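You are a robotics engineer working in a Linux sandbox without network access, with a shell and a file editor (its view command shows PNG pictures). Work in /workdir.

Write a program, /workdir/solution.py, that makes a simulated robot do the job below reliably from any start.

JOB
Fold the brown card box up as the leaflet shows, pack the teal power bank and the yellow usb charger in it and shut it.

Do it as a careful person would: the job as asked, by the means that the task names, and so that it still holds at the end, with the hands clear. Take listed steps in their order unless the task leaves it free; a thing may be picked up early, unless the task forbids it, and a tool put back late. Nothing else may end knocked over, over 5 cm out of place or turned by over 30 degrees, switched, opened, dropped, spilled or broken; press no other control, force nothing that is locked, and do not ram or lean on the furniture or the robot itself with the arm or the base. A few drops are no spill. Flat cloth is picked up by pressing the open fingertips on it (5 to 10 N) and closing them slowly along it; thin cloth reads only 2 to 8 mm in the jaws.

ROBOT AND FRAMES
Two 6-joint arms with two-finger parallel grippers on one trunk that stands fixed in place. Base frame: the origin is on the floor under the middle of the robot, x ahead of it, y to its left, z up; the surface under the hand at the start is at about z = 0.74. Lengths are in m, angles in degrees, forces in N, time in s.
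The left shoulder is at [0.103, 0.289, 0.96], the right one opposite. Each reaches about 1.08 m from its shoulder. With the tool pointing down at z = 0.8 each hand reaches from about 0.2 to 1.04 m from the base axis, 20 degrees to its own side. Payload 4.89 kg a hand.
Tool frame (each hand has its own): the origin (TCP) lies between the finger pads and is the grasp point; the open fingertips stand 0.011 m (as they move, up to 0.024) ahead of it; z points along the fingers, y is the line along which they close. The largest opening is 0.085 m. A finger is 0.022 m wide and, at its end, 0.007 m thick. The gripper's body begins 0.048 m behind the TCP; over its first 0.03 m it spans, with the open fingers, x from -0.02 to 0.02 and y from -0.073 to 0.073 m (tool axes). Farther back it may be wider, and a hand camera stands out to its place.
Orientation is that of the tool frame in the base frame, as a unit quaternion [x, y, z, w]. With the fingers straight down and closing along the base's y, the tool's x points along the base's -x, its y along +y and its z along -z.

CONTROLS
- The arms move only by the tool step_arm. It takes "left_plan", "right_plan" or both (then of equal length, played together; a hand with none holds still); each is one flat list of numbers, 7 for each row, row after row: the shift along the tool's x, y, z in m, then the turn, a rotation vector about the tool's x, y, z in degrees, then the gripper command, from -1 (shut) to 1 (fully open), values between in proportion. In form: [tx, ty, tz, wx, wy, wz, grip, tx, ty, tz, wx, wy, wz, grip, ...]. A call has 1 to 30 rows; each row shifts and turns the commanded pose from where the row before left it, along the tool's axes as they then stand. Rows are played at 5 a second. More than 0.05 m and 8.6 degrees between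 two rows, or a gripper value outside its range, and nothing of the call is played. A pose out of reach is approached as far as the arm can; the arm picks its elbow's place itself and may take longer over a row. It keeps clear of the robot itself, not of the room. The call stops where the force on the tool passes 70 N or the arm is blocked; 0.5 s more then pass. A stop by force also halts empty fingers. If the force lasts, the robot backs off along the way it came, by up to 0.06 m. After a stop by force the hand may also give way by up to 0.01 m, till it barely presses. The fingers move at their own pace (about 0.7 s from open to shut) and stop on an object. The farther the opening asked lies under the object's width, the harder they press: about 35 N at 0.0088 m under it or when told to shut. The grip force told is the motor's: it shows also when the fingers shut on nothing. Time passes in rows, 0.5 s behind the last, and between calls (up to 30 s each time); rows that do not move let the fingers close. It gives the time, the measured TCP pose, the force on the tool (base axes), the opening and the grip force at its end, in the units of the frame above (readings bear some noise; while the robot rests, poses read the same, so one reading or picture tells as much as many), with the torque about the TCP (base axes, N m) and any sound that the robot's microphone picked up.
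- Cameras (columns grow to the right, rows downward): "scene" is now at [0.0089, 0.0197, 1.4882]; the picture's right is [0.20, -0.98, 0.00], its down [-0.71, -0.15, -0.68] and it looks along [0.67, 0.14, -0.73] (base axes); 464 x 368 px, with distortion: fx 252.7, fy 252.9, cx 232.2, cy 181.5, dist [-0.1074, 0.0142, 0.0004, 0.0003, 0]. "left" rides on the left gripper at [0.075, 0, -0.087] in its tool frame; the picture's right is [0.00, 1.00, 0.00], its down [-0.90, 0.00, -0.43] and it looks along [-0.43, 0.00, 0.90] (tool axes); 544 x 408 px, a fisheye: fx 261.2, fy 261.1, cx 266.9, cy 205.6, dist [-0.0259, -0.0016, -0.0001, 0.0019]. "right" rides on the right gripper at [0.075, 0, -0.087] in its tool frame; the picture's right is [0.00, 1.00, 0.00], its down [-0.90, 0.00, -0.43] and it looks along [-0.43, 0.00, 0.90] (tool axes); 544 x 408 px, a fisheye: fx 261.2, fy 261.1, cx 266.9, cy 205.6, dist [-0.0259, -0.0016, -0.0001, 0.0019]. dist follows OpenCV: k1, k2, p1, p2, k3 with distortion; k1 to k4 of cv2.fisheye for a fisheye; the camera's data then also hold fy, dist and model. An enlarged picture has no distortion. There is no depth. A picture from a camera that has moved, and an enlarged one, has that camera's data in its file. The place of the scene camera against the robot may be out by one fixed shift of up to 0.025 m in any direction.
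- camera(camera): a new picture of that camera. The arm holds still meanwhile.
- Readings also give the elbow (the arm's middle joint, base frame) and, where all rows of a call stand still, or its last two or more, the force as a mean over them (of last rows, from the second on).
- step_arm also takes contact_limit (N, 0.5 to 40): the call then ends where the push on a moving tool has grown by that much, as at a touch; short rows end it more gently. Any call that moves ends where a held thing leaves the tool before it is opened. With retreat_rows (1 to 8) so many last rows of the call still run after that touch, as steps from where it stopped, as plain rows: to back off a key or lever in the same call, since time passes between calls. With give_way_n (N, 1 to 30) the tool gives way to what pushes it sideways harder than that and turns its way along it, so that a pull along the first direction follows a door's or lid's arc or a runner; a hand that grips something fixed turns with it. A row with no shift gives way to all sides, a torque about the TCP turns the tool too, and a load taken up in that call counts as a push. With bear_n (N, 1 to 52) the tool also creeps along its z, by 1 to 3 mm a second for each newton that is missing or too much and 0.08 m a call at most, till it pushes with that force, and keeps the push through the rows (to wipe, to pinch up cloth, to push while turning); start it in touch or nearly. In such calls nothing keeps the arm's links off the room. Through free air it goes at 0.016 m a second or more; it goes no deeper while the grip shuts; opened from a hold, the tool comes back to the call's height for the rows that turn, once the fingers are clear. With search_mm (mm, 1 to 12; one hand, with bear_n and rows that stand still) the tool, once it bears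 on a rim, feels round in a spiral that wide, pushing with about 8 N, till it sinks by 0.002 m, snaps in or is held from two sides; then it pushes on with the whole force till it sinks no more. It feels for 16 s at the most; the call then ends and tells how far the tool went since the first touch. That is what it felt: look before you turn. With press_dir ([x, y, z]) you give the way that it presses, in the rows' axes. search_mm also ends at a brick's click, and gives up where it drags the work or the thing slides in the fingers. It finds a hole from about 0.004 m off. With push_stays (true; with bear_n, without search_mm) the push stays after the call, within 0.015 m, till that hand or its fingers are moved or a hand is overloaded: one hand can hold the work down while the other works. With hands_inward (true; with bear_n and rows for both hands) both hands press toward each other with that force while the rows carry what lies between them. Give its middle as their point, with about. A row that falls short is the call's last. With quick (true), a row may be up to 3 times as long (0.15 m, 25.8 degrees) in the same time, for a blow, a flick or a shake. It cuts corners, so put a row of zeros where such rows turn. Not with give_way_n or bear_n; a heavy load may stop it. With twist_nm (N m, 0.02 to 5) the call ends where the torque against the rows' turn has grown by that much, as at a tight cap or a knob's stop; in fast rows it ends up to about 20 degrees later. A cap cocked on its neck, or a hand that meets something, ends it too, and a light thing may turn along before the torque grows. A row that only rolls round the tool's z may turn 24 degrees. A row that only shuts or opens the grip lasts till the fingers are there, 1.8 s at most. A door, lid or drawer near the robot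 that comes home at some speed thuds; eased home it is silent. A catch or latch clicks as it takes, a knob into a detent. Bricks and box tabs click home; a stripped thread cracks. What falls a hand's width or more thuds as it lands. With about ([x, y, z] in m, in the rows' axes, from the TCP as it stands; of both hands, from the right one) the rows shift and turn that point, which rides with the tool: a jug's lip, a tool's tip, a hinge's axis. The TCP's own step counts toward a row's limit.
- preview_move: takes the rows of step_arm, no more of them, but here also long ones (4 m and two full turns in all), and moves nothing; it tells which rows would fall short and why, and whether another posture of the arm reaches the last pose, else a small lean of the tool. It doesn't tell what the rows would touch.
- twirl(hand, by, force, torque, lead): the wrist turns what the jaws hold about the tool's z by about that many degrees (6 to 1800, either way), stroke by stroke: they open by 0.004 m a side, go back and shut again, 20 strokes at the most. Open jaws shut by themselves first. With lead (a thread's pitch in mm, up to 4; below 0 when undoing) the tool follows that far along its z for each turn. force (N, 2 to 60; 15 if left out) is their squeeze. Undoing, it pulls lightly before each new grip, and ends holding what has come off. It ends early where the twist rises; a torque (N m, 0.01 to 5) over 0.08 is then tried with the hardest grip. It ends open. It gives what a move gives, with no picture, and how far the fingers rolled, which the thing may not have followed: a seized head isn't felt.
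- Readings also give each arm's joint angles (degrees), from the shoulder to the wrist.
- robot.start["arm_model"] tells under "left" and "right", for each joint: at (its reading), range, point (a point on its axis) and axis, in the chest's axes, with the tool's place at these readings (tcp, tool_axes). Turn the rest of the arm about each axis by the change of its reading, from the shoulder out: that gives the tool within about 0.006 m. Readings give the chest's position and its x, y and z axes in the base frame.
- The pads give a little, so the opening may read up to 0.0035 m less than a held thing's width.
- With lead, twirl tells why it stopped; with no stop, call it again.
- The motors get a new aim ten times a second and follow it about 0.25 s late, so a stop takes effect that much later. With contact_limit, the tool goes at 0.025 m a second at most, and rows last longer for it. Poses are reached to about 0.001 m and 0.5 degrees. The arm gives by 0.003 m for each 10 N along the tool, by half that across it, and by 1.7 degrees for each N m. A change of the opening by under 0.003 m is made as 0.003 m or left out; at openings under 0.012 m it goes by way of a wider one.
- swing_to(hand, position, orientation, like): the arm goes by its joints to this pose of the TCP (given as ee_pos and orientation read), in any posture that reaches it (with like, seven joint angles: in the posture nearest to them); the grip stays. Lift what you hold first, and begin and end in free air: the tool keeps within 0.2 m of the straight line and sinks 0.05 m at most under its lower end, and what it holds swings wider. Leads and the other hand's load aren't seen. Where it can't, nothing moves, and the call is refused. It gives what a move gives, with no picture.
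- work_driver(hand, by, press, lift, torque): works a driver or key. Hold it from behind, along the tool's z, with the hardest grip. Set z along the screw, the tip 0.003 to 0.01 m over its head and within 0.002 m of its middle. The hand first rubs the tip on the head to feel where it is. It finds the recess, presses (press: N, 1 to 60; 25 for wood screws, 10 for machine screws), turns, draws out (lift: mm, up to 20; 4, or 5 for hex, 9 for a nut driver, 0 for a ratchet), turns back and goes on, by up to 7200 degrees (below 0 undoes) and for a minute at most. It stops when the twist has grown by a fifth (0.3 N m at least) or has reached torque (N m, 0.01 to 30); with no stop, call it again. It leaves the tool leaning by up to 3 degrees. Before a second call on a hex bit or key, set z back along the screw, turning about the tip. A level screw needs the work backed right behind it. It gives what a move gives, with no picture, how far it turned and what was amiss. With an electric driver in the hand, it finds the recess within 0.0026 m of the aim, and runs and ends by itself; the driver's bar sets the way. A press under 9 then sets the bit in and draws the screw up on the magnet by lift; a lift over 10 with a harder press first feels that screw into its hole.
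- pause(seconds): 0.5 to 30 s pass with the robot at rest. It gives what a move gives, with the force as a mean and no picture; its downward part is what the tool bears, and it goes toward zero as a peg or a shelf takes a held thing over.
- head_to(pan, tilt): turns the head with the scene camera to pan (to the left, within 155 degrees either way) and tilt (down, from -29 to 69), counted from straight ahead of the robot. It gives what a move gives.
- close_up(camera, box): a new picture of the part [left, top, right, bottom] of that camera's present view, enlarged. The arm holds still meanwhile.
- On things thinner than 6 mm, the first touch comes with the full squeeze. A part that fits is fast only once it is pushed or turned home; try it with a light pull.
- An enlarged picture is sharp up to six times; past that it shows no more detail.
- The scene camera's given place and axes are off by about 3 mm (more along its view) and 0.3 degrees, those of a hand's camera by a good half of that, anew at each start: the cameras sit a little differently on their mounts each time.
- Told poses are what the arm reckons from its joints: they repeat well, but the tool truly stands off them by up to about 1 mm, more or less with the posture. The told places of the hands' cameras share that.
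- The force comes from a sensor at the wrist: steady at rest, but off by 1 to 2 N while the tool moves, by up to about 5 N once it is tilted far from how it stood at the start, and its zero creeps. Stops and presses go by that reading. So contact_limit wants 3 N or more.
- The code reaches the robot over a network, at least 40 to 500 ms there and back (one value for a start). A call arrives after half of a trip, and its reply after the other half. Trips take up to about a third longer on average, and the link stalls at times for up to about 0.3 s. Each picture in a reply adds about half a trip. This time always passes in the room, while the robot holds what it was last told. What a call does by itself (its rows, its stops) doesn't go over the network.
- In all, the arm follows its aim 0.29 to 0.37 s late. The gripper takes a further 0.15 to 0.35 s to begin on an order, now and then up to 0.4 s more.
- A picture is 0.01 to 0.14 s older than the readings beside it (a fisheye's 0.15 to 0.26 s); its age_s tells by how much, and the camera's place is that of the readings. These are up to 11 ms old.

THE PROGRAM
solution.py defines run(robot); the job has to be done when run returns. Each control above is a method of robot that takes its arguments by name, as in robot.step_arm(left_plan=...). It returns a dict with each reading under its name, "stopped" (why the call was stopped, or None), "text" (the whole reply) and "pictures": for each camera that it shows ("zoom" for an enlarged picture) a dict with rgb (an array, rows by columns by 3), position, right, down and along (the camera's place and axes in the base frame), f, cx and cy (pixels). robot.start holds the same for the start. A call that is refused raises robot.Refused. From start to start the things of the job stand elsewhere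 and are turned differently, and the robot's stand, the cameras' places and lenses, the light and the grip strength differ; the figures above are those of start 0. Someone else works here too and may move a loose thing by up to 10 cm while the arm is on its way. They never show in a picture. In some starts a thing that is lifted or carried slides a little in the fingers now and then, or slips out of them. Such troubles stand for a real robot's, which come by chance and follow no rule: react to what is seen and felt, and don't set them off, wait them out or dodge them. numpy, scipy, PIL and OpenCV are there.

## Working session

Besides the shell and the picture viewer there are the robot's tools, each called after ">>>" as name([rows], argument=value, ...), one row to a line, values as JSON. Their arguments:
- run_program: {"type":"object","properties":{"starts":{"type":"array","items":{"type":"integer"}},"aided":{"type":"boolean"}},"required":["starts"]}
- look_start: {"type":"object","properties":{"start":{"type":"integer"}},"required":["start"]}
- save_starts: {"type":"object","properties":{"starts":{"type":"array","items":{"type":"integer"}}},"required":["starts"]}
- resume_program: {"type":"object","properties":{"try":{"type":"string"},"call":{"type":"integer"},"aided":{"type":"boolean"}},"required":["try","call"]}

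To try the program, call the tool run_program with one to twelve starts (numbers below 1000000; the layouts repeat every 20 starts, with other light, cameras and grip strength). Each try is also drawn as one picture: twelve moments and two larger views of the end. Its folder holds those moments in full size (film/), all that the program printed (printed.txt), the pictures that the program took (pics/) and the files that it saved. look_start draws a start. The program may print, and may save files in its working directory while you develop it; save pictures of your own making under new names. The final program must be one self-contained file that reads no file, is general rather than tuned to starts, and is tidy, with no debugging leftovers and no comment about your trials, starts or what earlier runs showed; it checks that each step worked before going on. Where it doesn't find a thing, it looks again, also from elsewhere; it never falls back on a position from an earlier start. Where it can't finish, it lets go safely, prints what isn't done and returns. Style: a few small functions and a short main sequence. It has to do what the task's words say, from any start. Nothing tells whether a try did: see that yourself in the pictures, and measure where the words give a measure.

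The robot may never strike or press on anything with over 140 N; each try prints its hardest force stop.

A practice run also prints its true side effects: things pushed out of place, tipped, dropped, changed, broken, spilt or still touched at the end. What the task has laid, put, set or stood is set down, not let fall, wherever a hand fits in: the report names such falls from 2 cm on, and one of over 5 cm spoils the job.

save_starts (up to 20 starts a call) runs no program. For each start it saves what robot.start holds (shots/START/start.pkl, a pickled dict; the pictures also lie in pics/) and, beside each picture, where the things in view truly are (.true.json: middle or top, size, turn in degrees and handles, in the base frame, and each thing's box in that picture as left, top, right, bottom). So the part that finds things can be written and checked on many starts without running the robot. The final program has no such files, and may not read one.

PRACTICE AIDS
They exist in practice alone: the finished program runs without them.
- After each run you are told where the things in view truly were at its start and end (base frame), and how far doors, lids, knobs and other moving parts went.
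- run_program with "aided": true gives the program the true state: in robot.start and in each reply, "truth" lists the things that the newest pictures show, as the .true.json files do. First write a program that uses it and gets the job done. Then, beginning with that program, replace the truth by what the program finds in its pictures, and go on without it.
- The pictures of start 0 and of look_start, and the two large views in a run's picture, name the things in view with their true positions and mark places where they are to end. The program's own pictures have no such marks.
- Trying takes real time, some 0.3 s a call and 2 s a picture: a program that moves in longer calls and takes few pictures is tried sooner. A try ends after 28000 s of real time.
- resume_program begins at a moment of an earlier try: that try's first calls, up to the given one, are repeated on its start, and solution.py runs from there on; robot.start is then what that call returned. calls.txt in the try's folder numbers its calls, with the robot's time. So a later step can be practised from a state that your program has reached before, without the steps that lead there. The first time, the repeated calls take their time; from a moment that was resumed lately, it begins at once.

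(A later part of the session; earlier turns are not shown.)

>>> run_program(starts=[18,14,7,12,0,17], aided=true)

```text
start 18: the program ran to its end; ended at 922 s after 401 calls; force stops 0; side effects: none; picture: runs/036_start18/film.png
truly, at the start (base frame, m): brown card box middle [0.438, -0.057, 0.741], turned -97.0 degrees; teal power bank middle [0.519, 0.305, 0.751], turned 136.0 degrees; brown card box inside top [0.44, -0.057, 0.743], turned -97.0 degrees; yellow usb charger middle [0.637, -0.293, 0.751], turned -25.0 degrees; brown card box right back ear middle [0.51, -0.185, 0.741], turned to 0.0 degrees (shut 90.0, open 0.0); brown card box right lid wing middle [0.595, -0.184, 0.741], turned to 0.0 degrees (shut 90.0, open 0.0); brown card box right side middle [0.424, -0.175, 0.741], turned to 0.0 degrees (shut 90.0, open 0.0); brown card box back wall middle [0.524, -0.067, 0.741], turned to -0.0 degrees (shut 90.0, open 0.0); brown card box lid middle [0.605, -0.076, 0.741], turned to -0.0 degrees (shut 90.0, open 0.0); brown card box left back ear middle [0.537, 0.052, 0.741], turned to 0.0 degrees (shut 90.0, open 0.0); brown card box left lid wing middle [0.62, 0.032, 0.741], turned to 0.0 degrees (shut 90.0, open 0.0); brown card box right front ear middle [0.336, -0.165, 0.741], turned to -0.0 degrees (shut 90.0, open 0.0); brown card box lid flap middle [0.682, -0.085, 0.741], turned to 0.0 degrees (shut 90.0, open 0.0); brown card box left side middle [0.451, 0.062, 0.741], turned to 0.0 degrees (shut 90.0, open 0.0); brown card box front wall middle [0.352, -0.047, 0.741], turned to -0.0 degrees (shut 90.0, open 0.0); brown card box wall top middle [0.326, -0.044, 0.741], turned to -0.0 degrees (shut 90.0, open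 0.0)
truly, at the end (base frame, m): brown card box middle [0.439, 0.059, 0.741], turned 180.0 degrees; teal power bank middle [0.465, 0.059, 0.754], turned 179.0 degrees; brown card box inside top [0.439, 0.057, 0.743], turned 180.0 degrees; yellow usb charger middle [0.386, 0.071, 0.754], turned -91.0 degrees; brown card box wall top middle [0.44, 0.12, 0.787], turned to 83.1 degrees (shut 90.0, open 0.0); brown card box front wall middle [0.44, 0.123, 0.764], turned to 89.4 degrees (shut 90.0, open 0.0); brown card box inner wall middle [0.44, 0.116, 0.765], turned to 95.9 degrees (shut 90.0, open 0.0); brown card box lid flap middle [0.44, 0.111, 0.77], turned to 87.5 degrees (shut 90.0, open 0.0); brown card box lid middle [0.439, 0.051, 0.787], turned to 91.9 degrees (shut 90.0, open 0.0); brown card box left lid wing middle [0.531, 0.054, 0.771], turned to 91.3 degrees (shut 90.0, open 0.0); brown card box left side middle [0.536, 0.058, 0.764], turned to 90.1 degrees (shut 90.0, open 0.0); brown card box right lid wing middle [0.348, 0.055, 0.771], turned to 91.3 degrees (shut 90.0, open 0.0); brown card box right side middle [0.343, 0.059, 0.764], turned to 89.9 degrees (shut 90.0, open 0.0); brown card box back wall middle [0.439, -0.007, 0.764], turned to 87.1 degrees (shut 90.0, open 0.0); brown card box left back ear middle [0.51, -0.003, 0.764], turned to 89.8 degrees (shut 90.0, open 0.0)
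truly, parts that move: brown card box right back ear turns from 90 (shut) to 0 (open) degrees: 0 at the start, 0 to 161.4 on the way, 89.8 at the end; brown card box right lid wing turns from 90 (shut) to 0 (open) degrees: 0 at the start, 0 to 153.2 on the way, 91.3 at the end; brown card box right side turns from 90 (shut) to 0 (open) degrees: 0 at the start, 0 to 133.2 on the way, 89.9 at the end; brown card box back wall turns from 90 (shut) to 0 (open) degrees: -0 at the start, -0.3 to 90.8 on the way, 87.1 at the end; brown card box lid turns from 90 (shut) to 0 (open) degrees: -0 at the start, -0 to 91.9 on the way, 91.9 at the end; brown card box left back ear turns from 90 (shut) to 0 (open) degrees: 0 at the start, 0 to 160.1 on the way, 89.8 at the end; brown card box left lid wing turns from 90 (shut) to 0 (open) degrees: 0 at the start, 0 to 153.1 on the way, 91.3 at the end; brown card box right front ear turns from 90 (shut) to 0 (open) degrees: -0 at the start, -0 to 144.2 on the way, 89.6 at the end

start 14: the program ran to its end; ended at 971 s after 358 calls; force stops 0; side effects: none; picture: runs/036_start14/film.png
truly, at the start (base frame, m): brown card box middle [0.499, -0.193, 0.741], turned -21.0 degrees; teal power bank middle [0.629, 0.332, 0.751], turned 148.0 degrees; brown card box inside top [0.5, -0.191, 0.743], turned -21.0 degrees; yellow usb charger middle [0.618, -0.399, 0.751], turned -46.0 degrees; brown card box right front ear middle [0.577, -0.32, 0.741], turned to -0.0 degrees (shut 90.0, open 0.0); brown card box lid flap middle [0.589, 0.035, 0.741], turned to 0.0 degrees (shut 90.0, open 0.0); brown card box right side middle [0.61, -0.237, 0.741], turned to 0.0 degrees (shut 90.0, open 0.0); brown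 card box inner wall middle [0.448, -0.321, 0.741], turned to 0.0 degrees (shut 90.0, open 0.0); brown card box lid middle [0.561, -0.036, 0.741], turned to -0.0 degrees (shut 90.0, open 0.0); brown card box wall top middle [0.458, -0.298, 0.741], turned to -0.0 degrees (shut 90.0, open 0.0); brown card box left lid wing middle [0.461, 0.006, 0.741], turned to 0.0 degrees (shut 90.0, open 0.0); brown card box front wall middle [0.467, -0.274, 0.741], turned to -0.0 degrees (shut 90.0, open 0.0); brown card box right lid wing middle [0.663, -0.074, 0.741], turned to 0.0 degrees (shut 90.0, open 0.0); leaflet middle [0.871, -0.022, 0.873], turned -76.0 degrees; brown card box back wall middle [0.531, -0.112, 0.741], turned to -0.0 degrees (shut 90.0, open 0.0); brown card box right back ear middle [0.641, -0.156, 0.741], turned to 0.0 degrees (shut 90.0, open 0.0)
truly, at the end (base frame, m): brown card box middle [0.441, -0.057, 0.741], turned -1.0 degrees; teal power bank middle [0.465, -0.061, 0.754], turned 179.0 degrees; brown card box inside top [0.441, -0.055, 0.743], turned -1.0 degrees; yellow usb charger middle [0.387, -0.048, 0.754], turned -91.0 degrees; brown card box wall top middle [0.44, -0.118, 0.787], turned to 83.3 degrees (shut 90.0, open 0.0); brown card box front wall middle [0.44, -0.121, 0.764], turned to 89.4 degrees (shut 90.0, open 0.0); brown card box lid flap middle [0.441, -0.11, 0.773], turned to 88.6 degrees (shut 90.0, open 0.0); brown card box inner wall middle [0.441, -0.114, 0.765], turned to 95.7 degrees (shut 90.0, open 0.0); brown card box lid middle [0.441, -0.05, 0.789], turned to 90.5 degrees (shut 90.0, open 0.0); brown card box right lid wing middle [0.534, -0.054, 0.773], turned to 87.6 degrees (shut 90.0, open 0.0); brown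 card box right side middle [0.538, -0.058, 0.764], turned to 89.7 degrees (shut 90.0, open 0.0); brown card box left lid wing middle [0.35, -0.052, 0.773], turned to 90.7 degrees (shut 90.0, open 0.0); brown card box left side middle [0.345, -0.056, 0.764], turned to 89.8 degrees (shut 90.0, open 0.0); brown card box back wall middle [0.442, 0.008, 0.764], turned to 87.0 degrees (shut 90.0, open 0.0); brown card box right back ear middle [0.513, 0.003, 0.764], turned to 89.5 degrees (shut 90.0, open 0.0); brown card box left back ear middle [0.371, 0.005, 0.764], turned to 89.4 degrees (shut 90.0, open 0.0)
truly, parts that move: brown card box right front ear turns from 90 (shut) to 0 (open) degrees: -0 at the start, -0 to 144.2 on the way, 89.6 at the end; brown card box lid flap turns from 90 (shut) to 0 (open) degrees: 0 at the start, 0 to 122.3 on the way, 88.6 at the end; brown card box right side turns from 90 (shut) to 0 (open) degrees: 0 at the start, 0 to 128.6 on the way, 89.7 at the end; brown card box inner wall turns from 90 (shut) to 0 (open) degrees: 0 at the start, 0 to 109.6 on the way, 95.7 at the end; brown card box lid turns from 90 (shut) to 0 (open) degrees: -0 at the start, -0 to 90.7 on the way, 90.5 at the end; brown card box wall top turns from 90 (shut) to 0 (open) degrees: -0 at the start, -0 to 91.8 on the way, 83.3 at the end; brown card box left lid wing turns from 90 (shut) to 0 (open) degrees: 0 at the start, 0 to 151.8 on the way, 90.7 at the end; brown card box front wall turns from 90 (shut) to 0 (open) degrees: -0 at the start, -0 to 91.3 on the way, 89.4 at the end

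start 7: the program ran to its end; ended at 998 s after 388 calls; force stops 0; side effects: none; picture: runs/036_start7/film.png
truly, at the start (base frame, m): brown card box middle [0.541, -0.061, 0.741], turned 58.0 degrees; teal power bank middle [0.489, 0.3, 0.751], turned 134.0 degrees; brown card box inside top [0.539, -0.06, 0.743], turned 58.0 degrees; yellow usb charger middle [0.398, -0.309, 0.751], turned 118.0 degrees; brown card box right lid wing middle [0.452, 0.121, 0.741], turned to 0.0 degrees (shut 90.0, open 0.0); brown card box right back ear middle [0.529, 0.085, 0.741], turned to 0.0 degrees (shut 90.0, open 0.0); brown card box right side middle [0.603, 0.04, 0.741], turned to 0.0 degrees (shut 90.0, open 0.0); brown card box left front ear middle [0.554, -0.209, 0.741], turned to -0.0 degrees (shut 90.0, open 0.0); brown card box lid middle [0.397, 0.027, 0.741], turned to -0.0 degrees (shut 90.0, open 0.0); brown card box back wall middle [0.467, -0.016, 0.741], turned to -0.0 degrees (shut 90.0, open 0.0); brown card box lid flap middle [0.332, 0.067, 0.741], turned to 0.0 degrees (shut 90.0, open 0.0); brown card box left side middle [0.478, -0.163, 0.741], turned to 0.0 degrees (shut 90.0, open 0.0); brown card box right front ear middle [0.679, -0.007, 0.741], turned to -0.0 degrees (shut 90.0, open 0.0); brown card box inner wall middle [0.658, -0.134, 0.741], turned to 0.0 degrees (shut 90.0, open 0.0); brown card box wall top middle [0.637, -0.12, 0.741], turned to -0.0 degrees (shut 90.0, open 0.0); brown card box front wall middle [0.614, -0.107, 0.741], turned to -0.0 degrees (shut 90.0, open 0.0)
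truly, at the end (base frame, m): brown card box middle [0.387, -0.055, 0.741], turned 0.0 degrees; teal power bank middle [0.414, -0.056, 0.754], turned -180.0 degrees; brown card box inside top [0.387, -0.053, 0.743], turned 0.0 degrees; yellow usb charger middle [0.334, -0.063, 0.754], turned 90.0 degrees; brown card box wall top middle [0.387, -0.116, 0.787], turned to 86.6 degrees (shut 90.0, open 0.0); brown card box front wall middle [0.387, -0.119, 0.764], turned to 89.3 degrees (shut 90.0, open 0.0); brown card box lid flap middle [0.387, -0.107, 0.775], turned to 89.0 degrees (shut 90.0, open 0.0); brown card box inner wall middle [0.387, -0.112, 0.765], turned to 92.5 degrees (shut 90.0, open 0.0); brown card box right lid wing middle [0.479, -0.051, 0.773], turned to 90.6 degrees (shut 90.0, open 0.0); brown card box lid middle [0.387, -0.047, 0.79], turned to 89.9 degrees (shut 90.0, open 0.0); brown card box right side middle [0.484, -0.055, 0.764], turned to 89.7 degrees (shut 90.0, open 0.0); brown card box left lid wing middle [0.296, -0.051, 0.773], turned to 91.6 degrees (shut 90.0, open 0.0); brown card box left side middle [0.291, -0.054, 0.764], turned to 90.3 degrees (shut 90.0, open 0.0); brown card box back wall middle [0.387, 0.011, 0.764], turned to 87.0 degrees (shut 90.0, open 0.0); brown card box right back ear middle [0.459, 0.006, 0.764], turned to 90.1 degrees (shut 90.0, open 0.0)
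truly, parts that move: brown card box right lid wing turns from 90 (shut) to 0 (open) degrees: 0 at the start, 0 to 151.8 on the way, 90.6 at the end; brown card box right back ear turns from 90 (shut) to 0 (open) degrees: 0 at the start, 0 to 160.1 on the way, 90.1 at the end; brown card box right side turns from 90 (shut) to 0 (open) degrees: 0 at the start, 0 to 133.6 on the way, 89.7 at the end; brown card box left front ear turns from 90 (shut) to 0 (open) degrees: -0 at the start, -0 to 140.8 on the way, 89.6 at the end; brown card box lid turns from 90 (shut) to 0 (open) degrees: -0 at the start, -0 to 90.3 on the way, 89.9 at the end; brown card box back wall turns from 90 (shut) to 0 (open) degrees: -0 at the start, -0.1 to 90.7 on the way, 87 at the end; brown card box lid flap turns from 90 (shut) to 0 (open) degrees: 0 at the start, 0 to 124.1 on the way, 89 at the end; brown card box left side turns from 90 (shut) to 0 (open) degrees: 0 at the start, 0 to 132.7 on the way, 90.3 at the end

start 12: the program ran to its end; ended at 894 s after 378 calls; force stops 0; side effects: none; picture: runs/036_start12/film.png
truly, at the start (base frame, m): brown card box middle [0.494, 0.055, 0.741], turned 171.0 degrees; teal power bank middle [0.638, 0.386, 0.751], turned 130.0 degrees; brown card box inside top [0.494, 0.054, 0.743], turned 171.0 degrees; yellow usb charger middle [0.661, -0.121, 0.751], turned -116.0 degrees; brown card box left lid wing middle [0.576, -0.13, 0.741], turned to 0.0 degrees (shut 90.0, open 0.0); brown card box left back ear middle [0.599, -0.048, 0.741], turned to 0.0 degrees (shut 90.0, open 0.0); brown card box lid middle [0.469, -0.111, 0.741], turned to -0.0 degrees (shut 90.0, open 0.0); brown card box back wall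 middle [0.481, -0.031, 0.741], turned to -0.0 degrees (shut 90.0, open 0.0); brown card box lid flap middle [0.458, -0.187, 0.741], turned to 0.0 degrees (shut 90.0, open 0.0); brown card box left side middle [0.612, 0.038, 0.741], turned to 0.0 degrees (shut 90.0, open 0.0); brown card box inner wall middle [0.515, 0.192, 0.741], turned to 0.0 degrees (shut 90.0, open 0.0); brown card box right lid wing middle [0.361, -0.098, 0.741], turned to 0.0 degrees (shut 90.0, open 0.0); brown card box wall top middle [0.511, 0.167, 0.741], turned to -0.0 degrees (shut 90.0, open 0.0); brown card box right back ear middle [0.364, -0.012, 0.741], turned to 0.0 degrees (shut 90.0, open 0.0); brown card box front wall middle [0.507, 0.141, 0.741], turned to -0.0 degrees (shut 90.0, open 0.0); brown card box left front ear middle [0.625, 0.126, 0.741], turned to -0.0 degrees (shut 90.0, open 0.0)
truly, at the end (base frame, m): brown card box middle [0.439, 0.059, 0.741], turned 179.0 degrees; teal power bank middle [0.464, 0.059, 0.754], turned 179.0 degrees; brown card box inside top [0.439, 0.057, 0.743], turned 179.0 degrees; yellow usb charger middle [0.384, 0.067, 0.754], turned -90.0 degrees; brown card box wall top middle [0.44, 0.12, 0.787], turned to 89.6 degrees (shut 90.0, open 0.0); brown card box front wall middle [0.44, 0.124, 0.764], turned to 89.3 degrees (shut 90.0, open 0.0); brown card box lid flap middle [0.44, 0.112, 0.774], turned to 88.8 degrees (shut 90.0, open 0.0); brown card box inner wall middle [0.44, 0.116, 0.764], turned to 89.5 degrees (shut 90.0, open 0.0); brown card box lid middle [0.439, 0.052, 0.79], turned to 90.1 degrees (shut 90.0, open 0.0); brown card box left lid wing middle [0.531, 0.054, 0.773], turned to 90.7 degrees (shut 90.0, open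 0.0); brown card box left side middle [0.536, 0.058, 0.764], turned to 89.4 degrees (shut 90.0, open 0.0); brown card box right lid wing middle [0.347, 0.056, 0.773], turned to 89.3 degrees (shut 90.0, open 0.0); brown card box right side middle [0.343, 0.06, 0.764], turned to 90.1 degrees (shut 90.0, open 0.0); brown card box back wall middle [0.438, -0.006, 0.764], turned to 86.9 degrees (shut 90.0, open 0.0); brown card box left back ear middle [0.51, -0.003, 0.764], turned to 89.3 degrees (shut 90.0, open 0.0)
truly, parts that move: brown card box left lid wing turns from 90 (shut) to 0 (open) degrees: 0 at the start, 0 to 152.3 on the way, 90.7 at the end; brown card box left back ear turns from 90 (shut) to 0 (open) degrees: 0 at the start, 0 to 160.8 on the way, 89.3 at the end; brown card box lid turns from 90 (shut) to 0 (open) degrees: -0 at the start, -0 to 90.1 on the way, 90.1 at the end; brown card box back wall turns from 90 (shut) to 0 (open) degrees: -0 at the start, -0.1 to 90.7 on the way, 86.9 at the end; brown card box lid flap turns from 90 (shut) to 0 (open) degrees: 0 at the start, 0 to 116.9 on the way, 88.8 at the end; brown card box left side turns from 90 (shut) to 0 (open) degrees: 0 at the start, 0 to 131.5 on the way, 89.4 at the end; brown card box inner wall turns from 90 (shut) to 0 (open) degrees: 0 at the start, 0 to 108.3 on the way, 89.5 at the end; brown card box right lid wing turns from 90 (shut) to 0 (open) degrees: 0 at the start, 0 to 149.9 on the way, 89.3 at the end

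start 0: the program ran to its end; ended at 907 s after 395 calls; force stops 0; side effects: none; picture: runs/036_start0/film.png
truly, at the start (base frame, m): brown card box middle [0.668, 0.129, 0.741], turned 164.0 degrees; teal power bank middle [0.598, 0.372, 0.751], turned 9.0 degrees; brown card box inside top [0.668, 0.127, 0.743], turned 164.0 degrees; yellow usb charger middle [0.634, -0.203, 0.751], turned 85.0 degrees; brown card box lid flap middle [0.598, -0.106, 0.741], turned to 0.0 degrees (shut 90.0, open 0.0); brown card box lid middle [0.62, -0.032, 0.741], turned to -0.0 degrees (shut 90.0, open 0.0); brown card box right lid wing middle [0.515, -0.004, 0.741], turned to 0.0 degrees (shut 90.0, open 0.0); brown card box left lid wing middle [0.724, -0.066, 0.741], turned to 0.0 degrees (shut 90.0, open 0.0); brown card box right front ear middle [0.579, 0.248, 0.741], turned to -0.0 degrees (shut 90.0, open 0.0); brown card box inner wall middle [0.707, 0.261, 0.741], turned to 0.0 degrees (shut 90.0, open 0.0); brown card box back wall middle [0.643, 0.046, 0.741], turned to -0.0 degrees (shut 90.0, open 0.0); brown card box wall top middle [0.7, 0.237, 0.741], turned to -0.0 degrees (shut 90.0, open 0.0); brown card box right back ear middle [0.53, 0.08, 0.741], turned to 0.0 degrees (shut 90.0, open 0.0); brown card box front wall middle [0.693, 0.212, 0.741], turned to -0.0 degrees (shut 90.0, open 0.0); brown card box left back ear middle [0.758, 0.013, 0.741], turned to 0.0 degrees (shut 90.0, open 0.0); brown card box right side middle [0.554, 0.163, 0.741], turned to 0.0 degrees (shut 90.0, open 0.0)
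truly, at the end (base frame, m): brown card box middle [0.541, 0.055, 0.741], turned -180.0 degrees; teal power bank middle [0.568, 0.055, 0.754], turned 1.0 degrees; brown card box inside top [0.541, 0.053, 0.743], turned -180.0 degrees; yellow usb charger middle [0.488, 0.042, 0.754], turned 91.0 degrees; brown card box wall top middle [0.541, 0.116, 0.787], turned to 84.6 degrees (shut 90.0, open 0.0); brown card box front wall middle [0.541, 0.119, 0.764], turned to 89.4 degrees (shut 90.0, open 0.0); brown card box inner wall middle [0.541, 0.112, 0.765], turned to 94.5 degrees (shut 90.0, open 0.0); brown card box lid flap middle [0.541, 0.107, 0.771], turned to 87.8 degrees (shut 90.0, open 0.0); brown card box right side middle [0.445, 0.054, 0.764], turned to 90.1 degrees (shut 90.0, open 0.0); brown card box right lid wing middle [0.449, 0.05, 0.771], turned to 90.8 degrees (shut 90.0, open 0.0); brown card box lid middle [0.541, 0.047, 0.788], turned to 91.5 degrees (shut 90.0, open 0.0); brown card box left lid wing middle [0.633, 0.051, 0.771], turned to 90.8 degrees (shut 90.0, open 0.0); brown card box left side middle [0.638, 0.055, 0.764], turned to 89.7 degrees (shut 90.0, open 0.0); brown card box right back ear middle [0.471, -0.007, 0.764], turned to 89.4 degrees (shut 90.0, open 0.0); brown card box back wall middle [0.542, -0.011, 0.764], turned to 87.1 degrees (shut 90.0, open 0.0)
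truly, parts that move: brown card box lid flap turns from 90 (shut) to 0 (open) degrees: 0 at the start, 0 to 119.5 on the way, 87.8 at the end; brown card box lid turns from 90 (shut) to 0 (open) degrees: -0 at the start, -0 to 91.5 on the way, 91.5 at the end; brown card box right lid wing turns from 90 (shut) to 0 (open) degrees: 0 at the start, 0 to 152.7 on the way, 90.8 at the end; brown card box left lid wing turns from 90 (shut) to 0 (open) degrees: 0 at the start, 0 to 152.6 on the way, 90.8 at the end; brown card box right front ear turns from 90 (shut) to 0 (open) degrees: -0 at the start, -0 to 147.5 on the way, 89.6 at the end; brown card box inner wall turns from 90 (shut) to 0 (open) degrees: 0 at the start, 0 to 109.4 on the way, 94.5 at the end; brown card box back wall turns from 90 (shut) to 0 (open) degrees: -0 at the start, -0.1 to 90.7 on the way, 87.1 at the end; brown card box wall top turns from 90 (shut) to 0 (open) degrees: -0 at the start, -0 to 97.6 on the way, 84.6 at the end

start 17: the program ran to its end; ended at 1092 s after 418 calls; force stops 1, the hardest at 91 N; side effects: set box lid is still touched; set box flap is still touched; picture: runs/036_start17/film.png
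truly, at the start (base frame, m): brown card box middle [0.48, 0.123, 0.741], turned -5.0 degrees; teal power bank middle [0.411, 0.444, 0.751], turned -37.0 degrees; brown card box inside top [0.48, 0.125, 0.743], turned -5.0 degrees; yellow usb charger middle [0.556, -0.165, 0.751], turned 50.0 degrees; brown card box right front ear middle [0.59, 0.024, 0.741], turned to -0.0 degrees (shut 90.0, open 0.0); brown card box inner wall middle [0.467, -0.014, 0.741], turned to 0.0 degrees (shut 90.0, open 0.0); brown card box wall top middle [0.469, 0.011, 0.741], turned to -0.0 degrees (shut 90.0, open 0.0); brown card box front wall middle [0.472, 0.037, 0.741], turned to -0.0 degrees (shut 90.0, open 0.0); brown card box lid flap middle [0.502, 0.368, 0.741], turned to 0.0 degrees (shut 90.0, open 0.0); brown card box right side middle [0.598, 0.113, 0.741], turned to 0.0 degrees (shut 90.0, open 0.0); brown card box lid middle [0.495, 0.291, 0.741], turned to -0.0 degrees (shut 90.0, open 0.0); brown card box right lid wing middle [0.603, 0.284, 0.741], turned to 0.0 degrees (shut 90.0, open 0.0); brown card box left front ear middle [0.353, 0.045, 0.741], turned to -0.0 degrees (shut 90.0, open 0.0); brown card box left lid wing middle [0.387, 0.304, 0.741], turned to 0.0 degrees (shut 90.0, open 0.0); brown card box back wall middle [0.487, 0.21, 0.741], turned to -0.0 degrees (shut 90.0, open 0.0); brown card box right back ear middle [0.606, 0.198, 0.741], turned to 0.0 degrees (shut 90.0, open 0.0)
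truly, at the end (base frame, m): brown card box middle [0.46, -0.486, 0.756], turned 1.0 degrees; teal power bank middle [0.485, -0.52, 0.746], turned 1.0 degrees; yellow usb charger middle [0.407, -0.515, 0.75], turned 91.0 degrees; brown card box lid flap middle [0.457, -0.425, 0.953], turned to 102.5 degrees (shut 90.0, open 0.0); brown card box lid middle [0.458, -0.413, 0.896], turned to 15.2 degrees (shut 90.0, open 0.0); brown card box left lid wing middle [0.365, -0.43, 0.9], turned to 88.2 degrees (shut 90.0, open 0.0); brown card box right lid wing middle [0.55, -0.428, 0.902], turned to 89.3 degrees (shut 90.0, open 0.0); brown card box back wall middle [0.459, -0.427, 0.817], turned to 31.3 degrees (shut 90.0, open 0.0); brown card box left back ear middle [0.388, -0.452, 0.81], turned to 88.7 degrees (shut 90.0, open 0.0); brown card box right back ear middle [0.529, -0.45, 0.812], turned to 88.7 degrees (shut 90.0, open 0.0); brown card box left side middle [0.364, -0.501, 0.774], turned to 91.4 degrees (shut 90.0, open 0.0); brown card box right side middle [0.556, -0.499, 0.775], turned to 91.3 degrees (shut 90.0, open 0.0); brown card box wall top middle [0.461, -0.562, 0.755], turned to 84.1 degrees (shut 90.0, open 0.0); brown card box inner wall middle [0.461, -0.546, 0.74], turned to 96.0 degrees (shut 90.0, open 0.0); brown card box front wall middle [0.461, -0.551, 0.735], turned to 89.5 degrees (shut 90.0, open 0.0); brown card box left front ear middle [0.393, -0.549, 0.736], turned to 89.6 degrees (shut 90.0, open 0.0)
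truly, parts that move: brown card box right front ear turns from 90 (shut) to 0 (open) degrees: -0 at the start, -0 to 138.9 on the way, 89.6 at the end; brown card box inner wall turns from 90 (shut) to 0 (open) degrees: 0 at the start, 0 to 110.2 on the way, 96 at the end; brown card box wall top turns from 90 (shut) to 0 (open) degrees: -0 at the start, -0.1 to 97.8 on the way, 84.1 at the end; brown card box front wall turns from 90 (shut) to 0 (open) degrees: -0 at the start, -0 to 90.7 on the way, 89.5 at the end; brown card box lid flap turns from 90 (shut) to 0 (open) degrees: 0 at the start, 0 to 116.8 on the way, 102.5 at the end; brown card box right side turns from 90 (shut) to 0 (open) degrees: 0 at the start, 0 to 131.5 on the way, 91.3 at the end; brown card box lid turns from 90 (shut) to 0 (open) degrees: -0 at the start, -0 to 85.7 on the way, 15.2 at the end; brown card box right lid wing turns from 90 (shut) to 0 (open) degrees: 0 at the start, 0 to 153.3 on the way, 89.3 at the end
```

```bash
cd /workdir; ./lg 6
```

```text
=== 036_start0
survey edge [426.3  -1.8] fix [ 5.3  5.6 -7.7  0.2] err [-0.3  1.  -0.4]
roll_front [180] stopped in row 3 (right hand): the held thing left the tool
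roll_front [183] stopped in row 3 (right hand): the held thing left the tool
shut The box is folded, packed and shut.
shut [395] t=906 end [ 541.   55. -180.]  | locate err mean [-0.2  0.6  0. ] sd [0.6 1.5 0.3]
measured 78 78 86 86 48 96 96 92 92 68 46 90
final bw=87 fw=89 iw=94 lbe=89 lfe=90 llw=91 ls=90 l=92 lf=88 rbe=89 rfe=90 rlw=91 rs=90 wt=85
=== 036_start12
survey edge [324.6   6.8] fix [ -7.2   3.1 -12.4   0.1] err [0.3 0.3 0.6]
shut [366] stopped in row 3 (left hand): the held thing left the tool
shut The box is folded, packed and shut.
shut [378] t=893 end [439.  59. 179.]  | locate err mean [ 1.  -0.5  0.1] sd [3.4 0.9 0.4]
measured 80 74 86 82 48 96 96 92 88 68 46 90
final bw=87 fw=89 iw=90 lbe=89 lfe=90 llw=91 ls=89 l=90 lf=89 rbe=89 rfe=90 rlw=89 rs=90 wt=90
=== 036_start14
survey edge [325.9   3.9] fix [ -0.5   8.9 -18.7  -0.1] err [-0.8 -1.  -0.4]
roll_front [144] stopped in row 3 (left hand): the held thing left the tool
pack [304] locate err [-0.5 -2.3  0.7] agree 1.00 moved 0
shut [336] locate err [-0.5 -2.3  0.6] agree 0.99 moved 0
shut The box is folded, packed and shut.
shut [358] t=970 end [441. -57.  -1.]  | locate err mean [-0.  -1.9  0.1] sd [3.2 2.6 0.3]
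measured 78 78 84 86 48 96 96 88 92 72 46 90
final bw=87 fw=89 iw=96 lbe=89 lfe=90 llw=91 ls=90 l=90 lf=89 rbe=90 rfe=90 rlw=88 rs=90 wt=83
=== 036_start17
survey edge [325.2   5.2] fix [  0.6  -1.4 -12.8   0.1] err [-0.3  0.6 -0.1]
raise_fron [152] locate err [ 1.8  2.5 -0. ] agree 0.99 moved 3
fold_back_ [189] locate err [ 1.   2.3 -0.3] agree 1.00 moved 1
fold_flap [284] locate err [ 1.9  2.3 -0.4] agree 1.00 moved 3
fold_flap [286] locate err [ 1.9  2.3 -0.4] agree 1.00 moved 0
raise_back [300] locate err [ 2.2  1.9 -0.3] agree 1.00 moved 1
shut [381] stopped in row 10 (right hand): the held thing left the tool
shut [383] force 4 42
shut [385] stopped in row 5 (right hand): the held thing left the tool
shut shut: the lid stands at -6 degrees
shut [394] locate err [ 0.2  2.6 -2.3] agree 0.89 moved 10
shut [396] locate err [ 0.1  3.2 -2.6] agree 0.89 moved 1
shut [400] force 64 23
shut [410] force 2 33
shut [411] force 2 33
shut [412] force 12 43
shut [413] force 15 60
shut [414] stopped (right hand): the force on the tool passed its limit at 91 N (the readings are from after the stop) (hand on the other arm); the commanded pos
shut The box is folded, packed and shut.
shut [418] t=1091 end [ 460. -486.    1.]  | locate err mean [ 0.8  1.8 -0.1] sd [1.7 0.8 0.6]
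measured 78 82 86 92 48 96 96 92 92 68 46 -6 90
final bw=31 fw=90 iw=96 lbe=89 lfe=90 llw=88 ls=91 l=15 lf=102 rbe=89 rfe=90 rlw=89 rs=91 wt=84
=== 036_start18
survey survey: the blank moved while I looked
survey edge [325.4   0.4] fix [ -2.2  -9.9 -21.1  -0.3] err [-0.4  0.6  0.3]
fold_back_ [204] locate err [ 2.5 -1.5  0.5] agree 0.99 moved 1
fold_flap [301] locate err [ 3.7 -0.2 -0.3] agree 0.99 moved 3
raise_back [315] locate err [ 2.5 -0.4 -0.2] agree 0.99 moved 0
shut The box is folded, packed and shut.
shut [401] t=921 end [439.  59. 180.]  | locate err mean [ 2.   1.2 -0.1] sd [4.9 3.3 0.4]
measured 78 78 86 86 48 96 96 92 90 74 46 90
final bw=87 fw=89 iw=96 lbe=90 lfe=90 llw=91 ls=90 l=92 lf=88 rbe=90 rfe=90 rlw=91 rs=90 wt=83
=== 036_start7
survey edge [274.9   0.2] fix [ -3.7   4.8 -10.1   0.6] err [ 0.1 -0.9  0.6]
fold_back_ [190] locate err [ 2.3 -1.7  0. ] agree 1.00 moved 1
fold_flap [288] locate err [ 2.3 -0.9  0.4] agree 1.00 moved 1
raise_back [302] locate err [ 2.3 -2.1  0.4] agree 1.00 moved 1
raise_back [307] locate err [ 2.7 -1.9  0.5] agree 1.00 moved 4
shut The box is folded, packed and shut.
shut [388] t=997 end [387. -55.   0.]  | locate err mean [ 1.1 -1.7  0.3] sd [2.2 2.6 0.2]
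measured 78 80 86 86 50 96 96 90 92 70 46 90
final bw=87 fw=89 iw=92 lbe=92 lfe=90 llw=92 ls=90 l=90 lf=89 rbe=90 rfe=90 rlw=91 rs=90 wt=87
```

```bash
cd /workdir; ./fl 036_start17 366 393 "bw l lf llw rlw fw" R; echo; ./fl 036_start7 363 388 "bw l lf llw rlw fw" R
```

```text
366 step [439. -52. 0.] bw=45 l=0 lf=68 llw=88 rlw=92 fw=89 [ 439.6 -122.5 807.1][-9.6 2.4 25.2]0.0
367 step [439. -52. 0.] bw=45 l=0 lf=68 llw=88 rlw=92 fw=89 [ 439.7 -122.7 807. ][-9.4 2.2 25.1]0.0
368 step [439. -52. 0.] bw=87 l=5 lf=68 llw=88 rlw=92 fw=89 [ 439.9 -122.8 806.9][-7.4 0.1 24.6]0.0
369 step [439. -52. 0.] bw=91 l=54 lf=68 llw=88 rlw=92 fw=89 [ 440.1 -122.8 806.9][-6.2 0.6 23.9]0.0
370 step [439. -53. 0.] bw=91 l=55 lf=68 llw=88 rlw=92 fw=89 [440.3 -91.3 850.8][-1.2 -0.1 -0.6]69.9
371 step [439. -53. 0.] bw=91 l=60 lf=68 llw=88 rlw=92 fw=89 [ 440.1 -104. 833.2][-1.1 0.5 0.7]70.3
372 step [439. -53. 0.] bw=91 l=60 lf=68 llw=88 rlw=92 fw=89 [ 439.9 -104.1 833.2][-0.7 0.2 0.9]70.3
373 step [439. -55. 0.] bw=91 l=59 lf=68 llw=88 rlw=92 fw=89 [ 439.9 -104.3 833.3][-0.6 -0.6 1.3]70.3
374 step [439. -55. 0.] bw=87 l=58 lf=54 llw=88 rlw=92 fw=89 [440. -88.7 855.7][-3.8 -9.3 17.4]62.5
375 step [440. -56. 0.] bw=88 l=56 lf=80 llw=88 rlw=92 fw=89 [440.4 -88.6 851.8][-4.3 -7.8 16. ]54.4
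376 step [440. -56. 0.] bw=88 l=58 lf=87 llw=88 rlw=92 fw=89 [440.7 -91.2 846.9][-2. -6.3 13.7]52.2
377 step [440. -56. 0.] bw=88 l=60 lf=91 llw=88 rlw=92 fw=89 [440.6 -92.4 843.1][-2. -6.6 14.3]50.0
378 step [440. -56. 0.] bw=88 l=64 lf=92 llw=88 rlw=92 fw=89 [440.6 -96. 835.6][-1.7 -7. 13.7]50.0
379 step [440. -56. 0.] bw=88 l=68 lf=90 llw=88 rlw=92 fw=89 [440.5 -99.4 827.9][-2.3 -7.9 14.3]50.7
380 step [440. -56. 0.] bw=87 l=72 lf=88 llw=88 rlw=92 fw=89 [ 440.6 -101.1 821.9][-1.5 -9.4 14. ]51.4
381 step [440. -59. 1.] bw=86 l=79 lf=72 llw=88 rlw=91 fw=89 [440.8 -90.4 828.6][-0.6 -6.4 6.1]41.4
382 step [440. -59. 1.] bw=85 l=79 lf=72 llw=88 rlw=91 fw=89 [440.8 -90.5 828.4][-1.4 -6.3 22.9]40.3
383 step [440. -59. 1.] bw=85 l=79 lf=71 llw=88 rlw=91 fw=89 [440.7 -89.9 827.1][ -3.3 -12.7 39.5]41.1
384 paus [439. -55. 1.] bw=86 l=86 lf=50 llw=88 rlw=90 fw=89 [440.1 -92. 816.4][ -0.8 -14.8 14. ]38.9
385 step [439. -55. 0.] bw=89 l=83 lf=54 llw=88 rlw=90 fw=89 [439.5 -88.8 826.5][-0.3 -1.7 0.3]33.3
386 step [439. -55. 0.] bw=89 l=82 lf=54 llw=88 rlw=90 fw=89 [439.3 -89.1 828.6][ 0. -0.5 -0.1]33.3
387 step [439. -55. 0.] bw=51 l=50 lf=56 llw=88 rlw=90 fw=89 [ 449.9 -409.8 943.5][-0.5 -0.6 -0.5]0.0
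388 paus [439. -55. 0.] bw=51 l=50 lf=56 llw=88 rlw=90 fw=89 [ 449.9 -409.7 943.5][-0.5 -0.2 0. ]0.0
389 clos [439. -55. 0.] bw=51 l=50 lf=56 llw=88 rlw=90 fw=89
390 step [439. -55. 0.] bw=51 l=50 lf=56 llw=88 rlw=90 fw=89 [ 449.8 -409.8 943.5][-0.6 -0.5 -0.4]0.0
391 step [439. -55. 0.] bw=51 l=50 lf=56 llw=88 rlw=90 fw=89 [ 449.7 -409.9 968.5][-0.3 -0.9 -0.8]0.0
392 step [439. -55. 0.] bw=51 l=50 lf=56 llw=88 rlw=90 fw=89 [ 449.8 -409.8 968.5][-0.3 -1. -1. ]0.0
393 step [439. -55. 0.] bw=51 l=50 lf=56 llw=88 rlw=90 fw=89 [ 450.5 -410.1 943.7][-0.2 -0.9 -0.8]0.0

363 step [387. -49. 0.] bw=46 l=0 lf=72 llw=92 rlw=91 fw=89 [ 449.8 -409.5 944.4][ 0.3 -1. 0.4]0.0
364 clos [387. -49. 0.] bw=46 l=0 lf=72 llw=92 rlw=91 fw=89
365 step [387. -49. 0.] bw=46 l=0 lf=72 llw=92 rlw=91 fw=89 [ 387.8 -122.9 819.1][-0.4 -1.4 1.9]0.0
366 clos [387. -49. 0.] bw=46 l=0 lf=72 llw=92 rlw=91 fw=89
367 step [387. -49. 0.] bw=46 l=0 lf=72 llw=92 rlw=91 fw=89 [ 388.1 -122.8 806.1][-3.8 -1.6 23.6]0.0
368 step [387. -49. 0.] bw=46 l=0 lf=72 llw=92 rlw=91 fw=89 [ 388.1 -122.9 805.9][-4.9 -1.6 26.8]0.0
369 step [387. -49. 0.] bw=87 l=5 lf=72 llw=92 rlw=91 fw=89 [ 388.2 -122.9 805.9][-3.5 -1.3 25.8]0.0
370 step [387. -49. 0.] bw=91 l=56 lf=72 llw=92 rlw=91 fw=89 [ 388.3 -122.9 805.9][-4.2 -1.3 26.6]0.0
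371 step [387. -49. 0.] bw=91 l=57 lf=72 llw=92 rlw=91 fw=89 [387.8 -91.6 850.8][-0.1 -0.3 1. ]70.9
372 step [387. -49. 0.] bw=91 l=61 lf=72 llw=92 rlw=91 fw=89 [ 388.2 -104.1 833.2][-0.3 0.6 1.9]71.2
373 step [387. -49. 0.] bw=91 l=60 lf=72 llw=92 rlw=91 fw=89 [ 388.2 -104.1 833.3][-0.4 0.6 2.1]70.9
374 step [387. -52. 0.] bw=91 l=60 lf=72 llw=92 rlw=91 fw=89 [ 388.3 -104.2 833.4][-0.3 -0.5 2.1]70.9
375 step [387. -54. 0.] bw=91 l=63 lf=72 llw=92 rlw=91 fw=89 [388.8 -88.6 849.1][ 0.8 -1.1 1.4]44.5
376 step [387. -53. 0.] bw=88 l=68 lf=91 llw=92 rlw=91 fw=89 [388.6 -88.9 845.9][ 0.1 -3.2 2.5]34.1
377 step [387. -53. 0.] bw=88 l=70 lf=105 llw=92 rlw=91 fw=89 [388.6 -90.8 841.7][-0.2 -4.8 2.9]30.4
378 step [387. -53. 0.] bw=88 l=72 lf=110 llw=92 rlw=91 fw=89 [388.5 -92.9 838.4][ 0.4 -5.7 3.6]28.3
379 step [387. -53. 0.] bw=88 l=74 lf=110 llw=92 rlw=91 fw=89 [388.4 -95.9 831.2][-1.4 -5. 3.4]28.9
380 step [387. -53. 0.] bw=88 l=79 lf=110 llw=92 rlw=91 fw=89 [388.5 -98.6 822.7][-1.4 -4.8 3.8]28.9
381 step [387. -53. 0.] bw=88 l=82 lf=109 llw=92 rlw=91 fw=89 [ 388.5 -100.4 816.8][-0.5 -3.7 3.6]28.9
382 step [387. -54. 0.] bw=88 l=86 lf=92 llw=92 rlw=91 fw=89 [388.4 -89.4 822.1][0.6 0. 1.3]35.2
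383 step [387. -54. 0.] bw=88 l=90 lf=89 llw=92 rlw=91 fw=89 [388.9 -89.4 816.7][-0.3 -4.7 8.5]35.2
384 paus [387. -54. 0.] bw=88 l=90 lf=89 llw=92 rlw=91 fw=89 [388.9 -89.4 816.6][-0.1 -4.8 8.2]35.2
385 step [387. -55. 0.] bw=87 l=90 lf=89 llw=92 rlw=91 fw=89 [388.5 -87.5 828.7][ 1. -0.7 -0.3]34.8
386 step [387. -55. 0.] bw=87 l=90 lf=89 llw=92 rlw=91 fw=89 [ 449.4 -408.7 943.4][ 0.2 -1.1 0.8]0.0
387 paus [387. -55. 0.] bw=87 l=90 lf=89 llw=92 rlw=91 fw=89 [ 449.4 -408.7 943.3][ 0.2 -1.1 0.7]0.0
388 clos [387. -55. 0.] bw=87 l=90 lf=89 llw=92 rlw=91 fw=89
```

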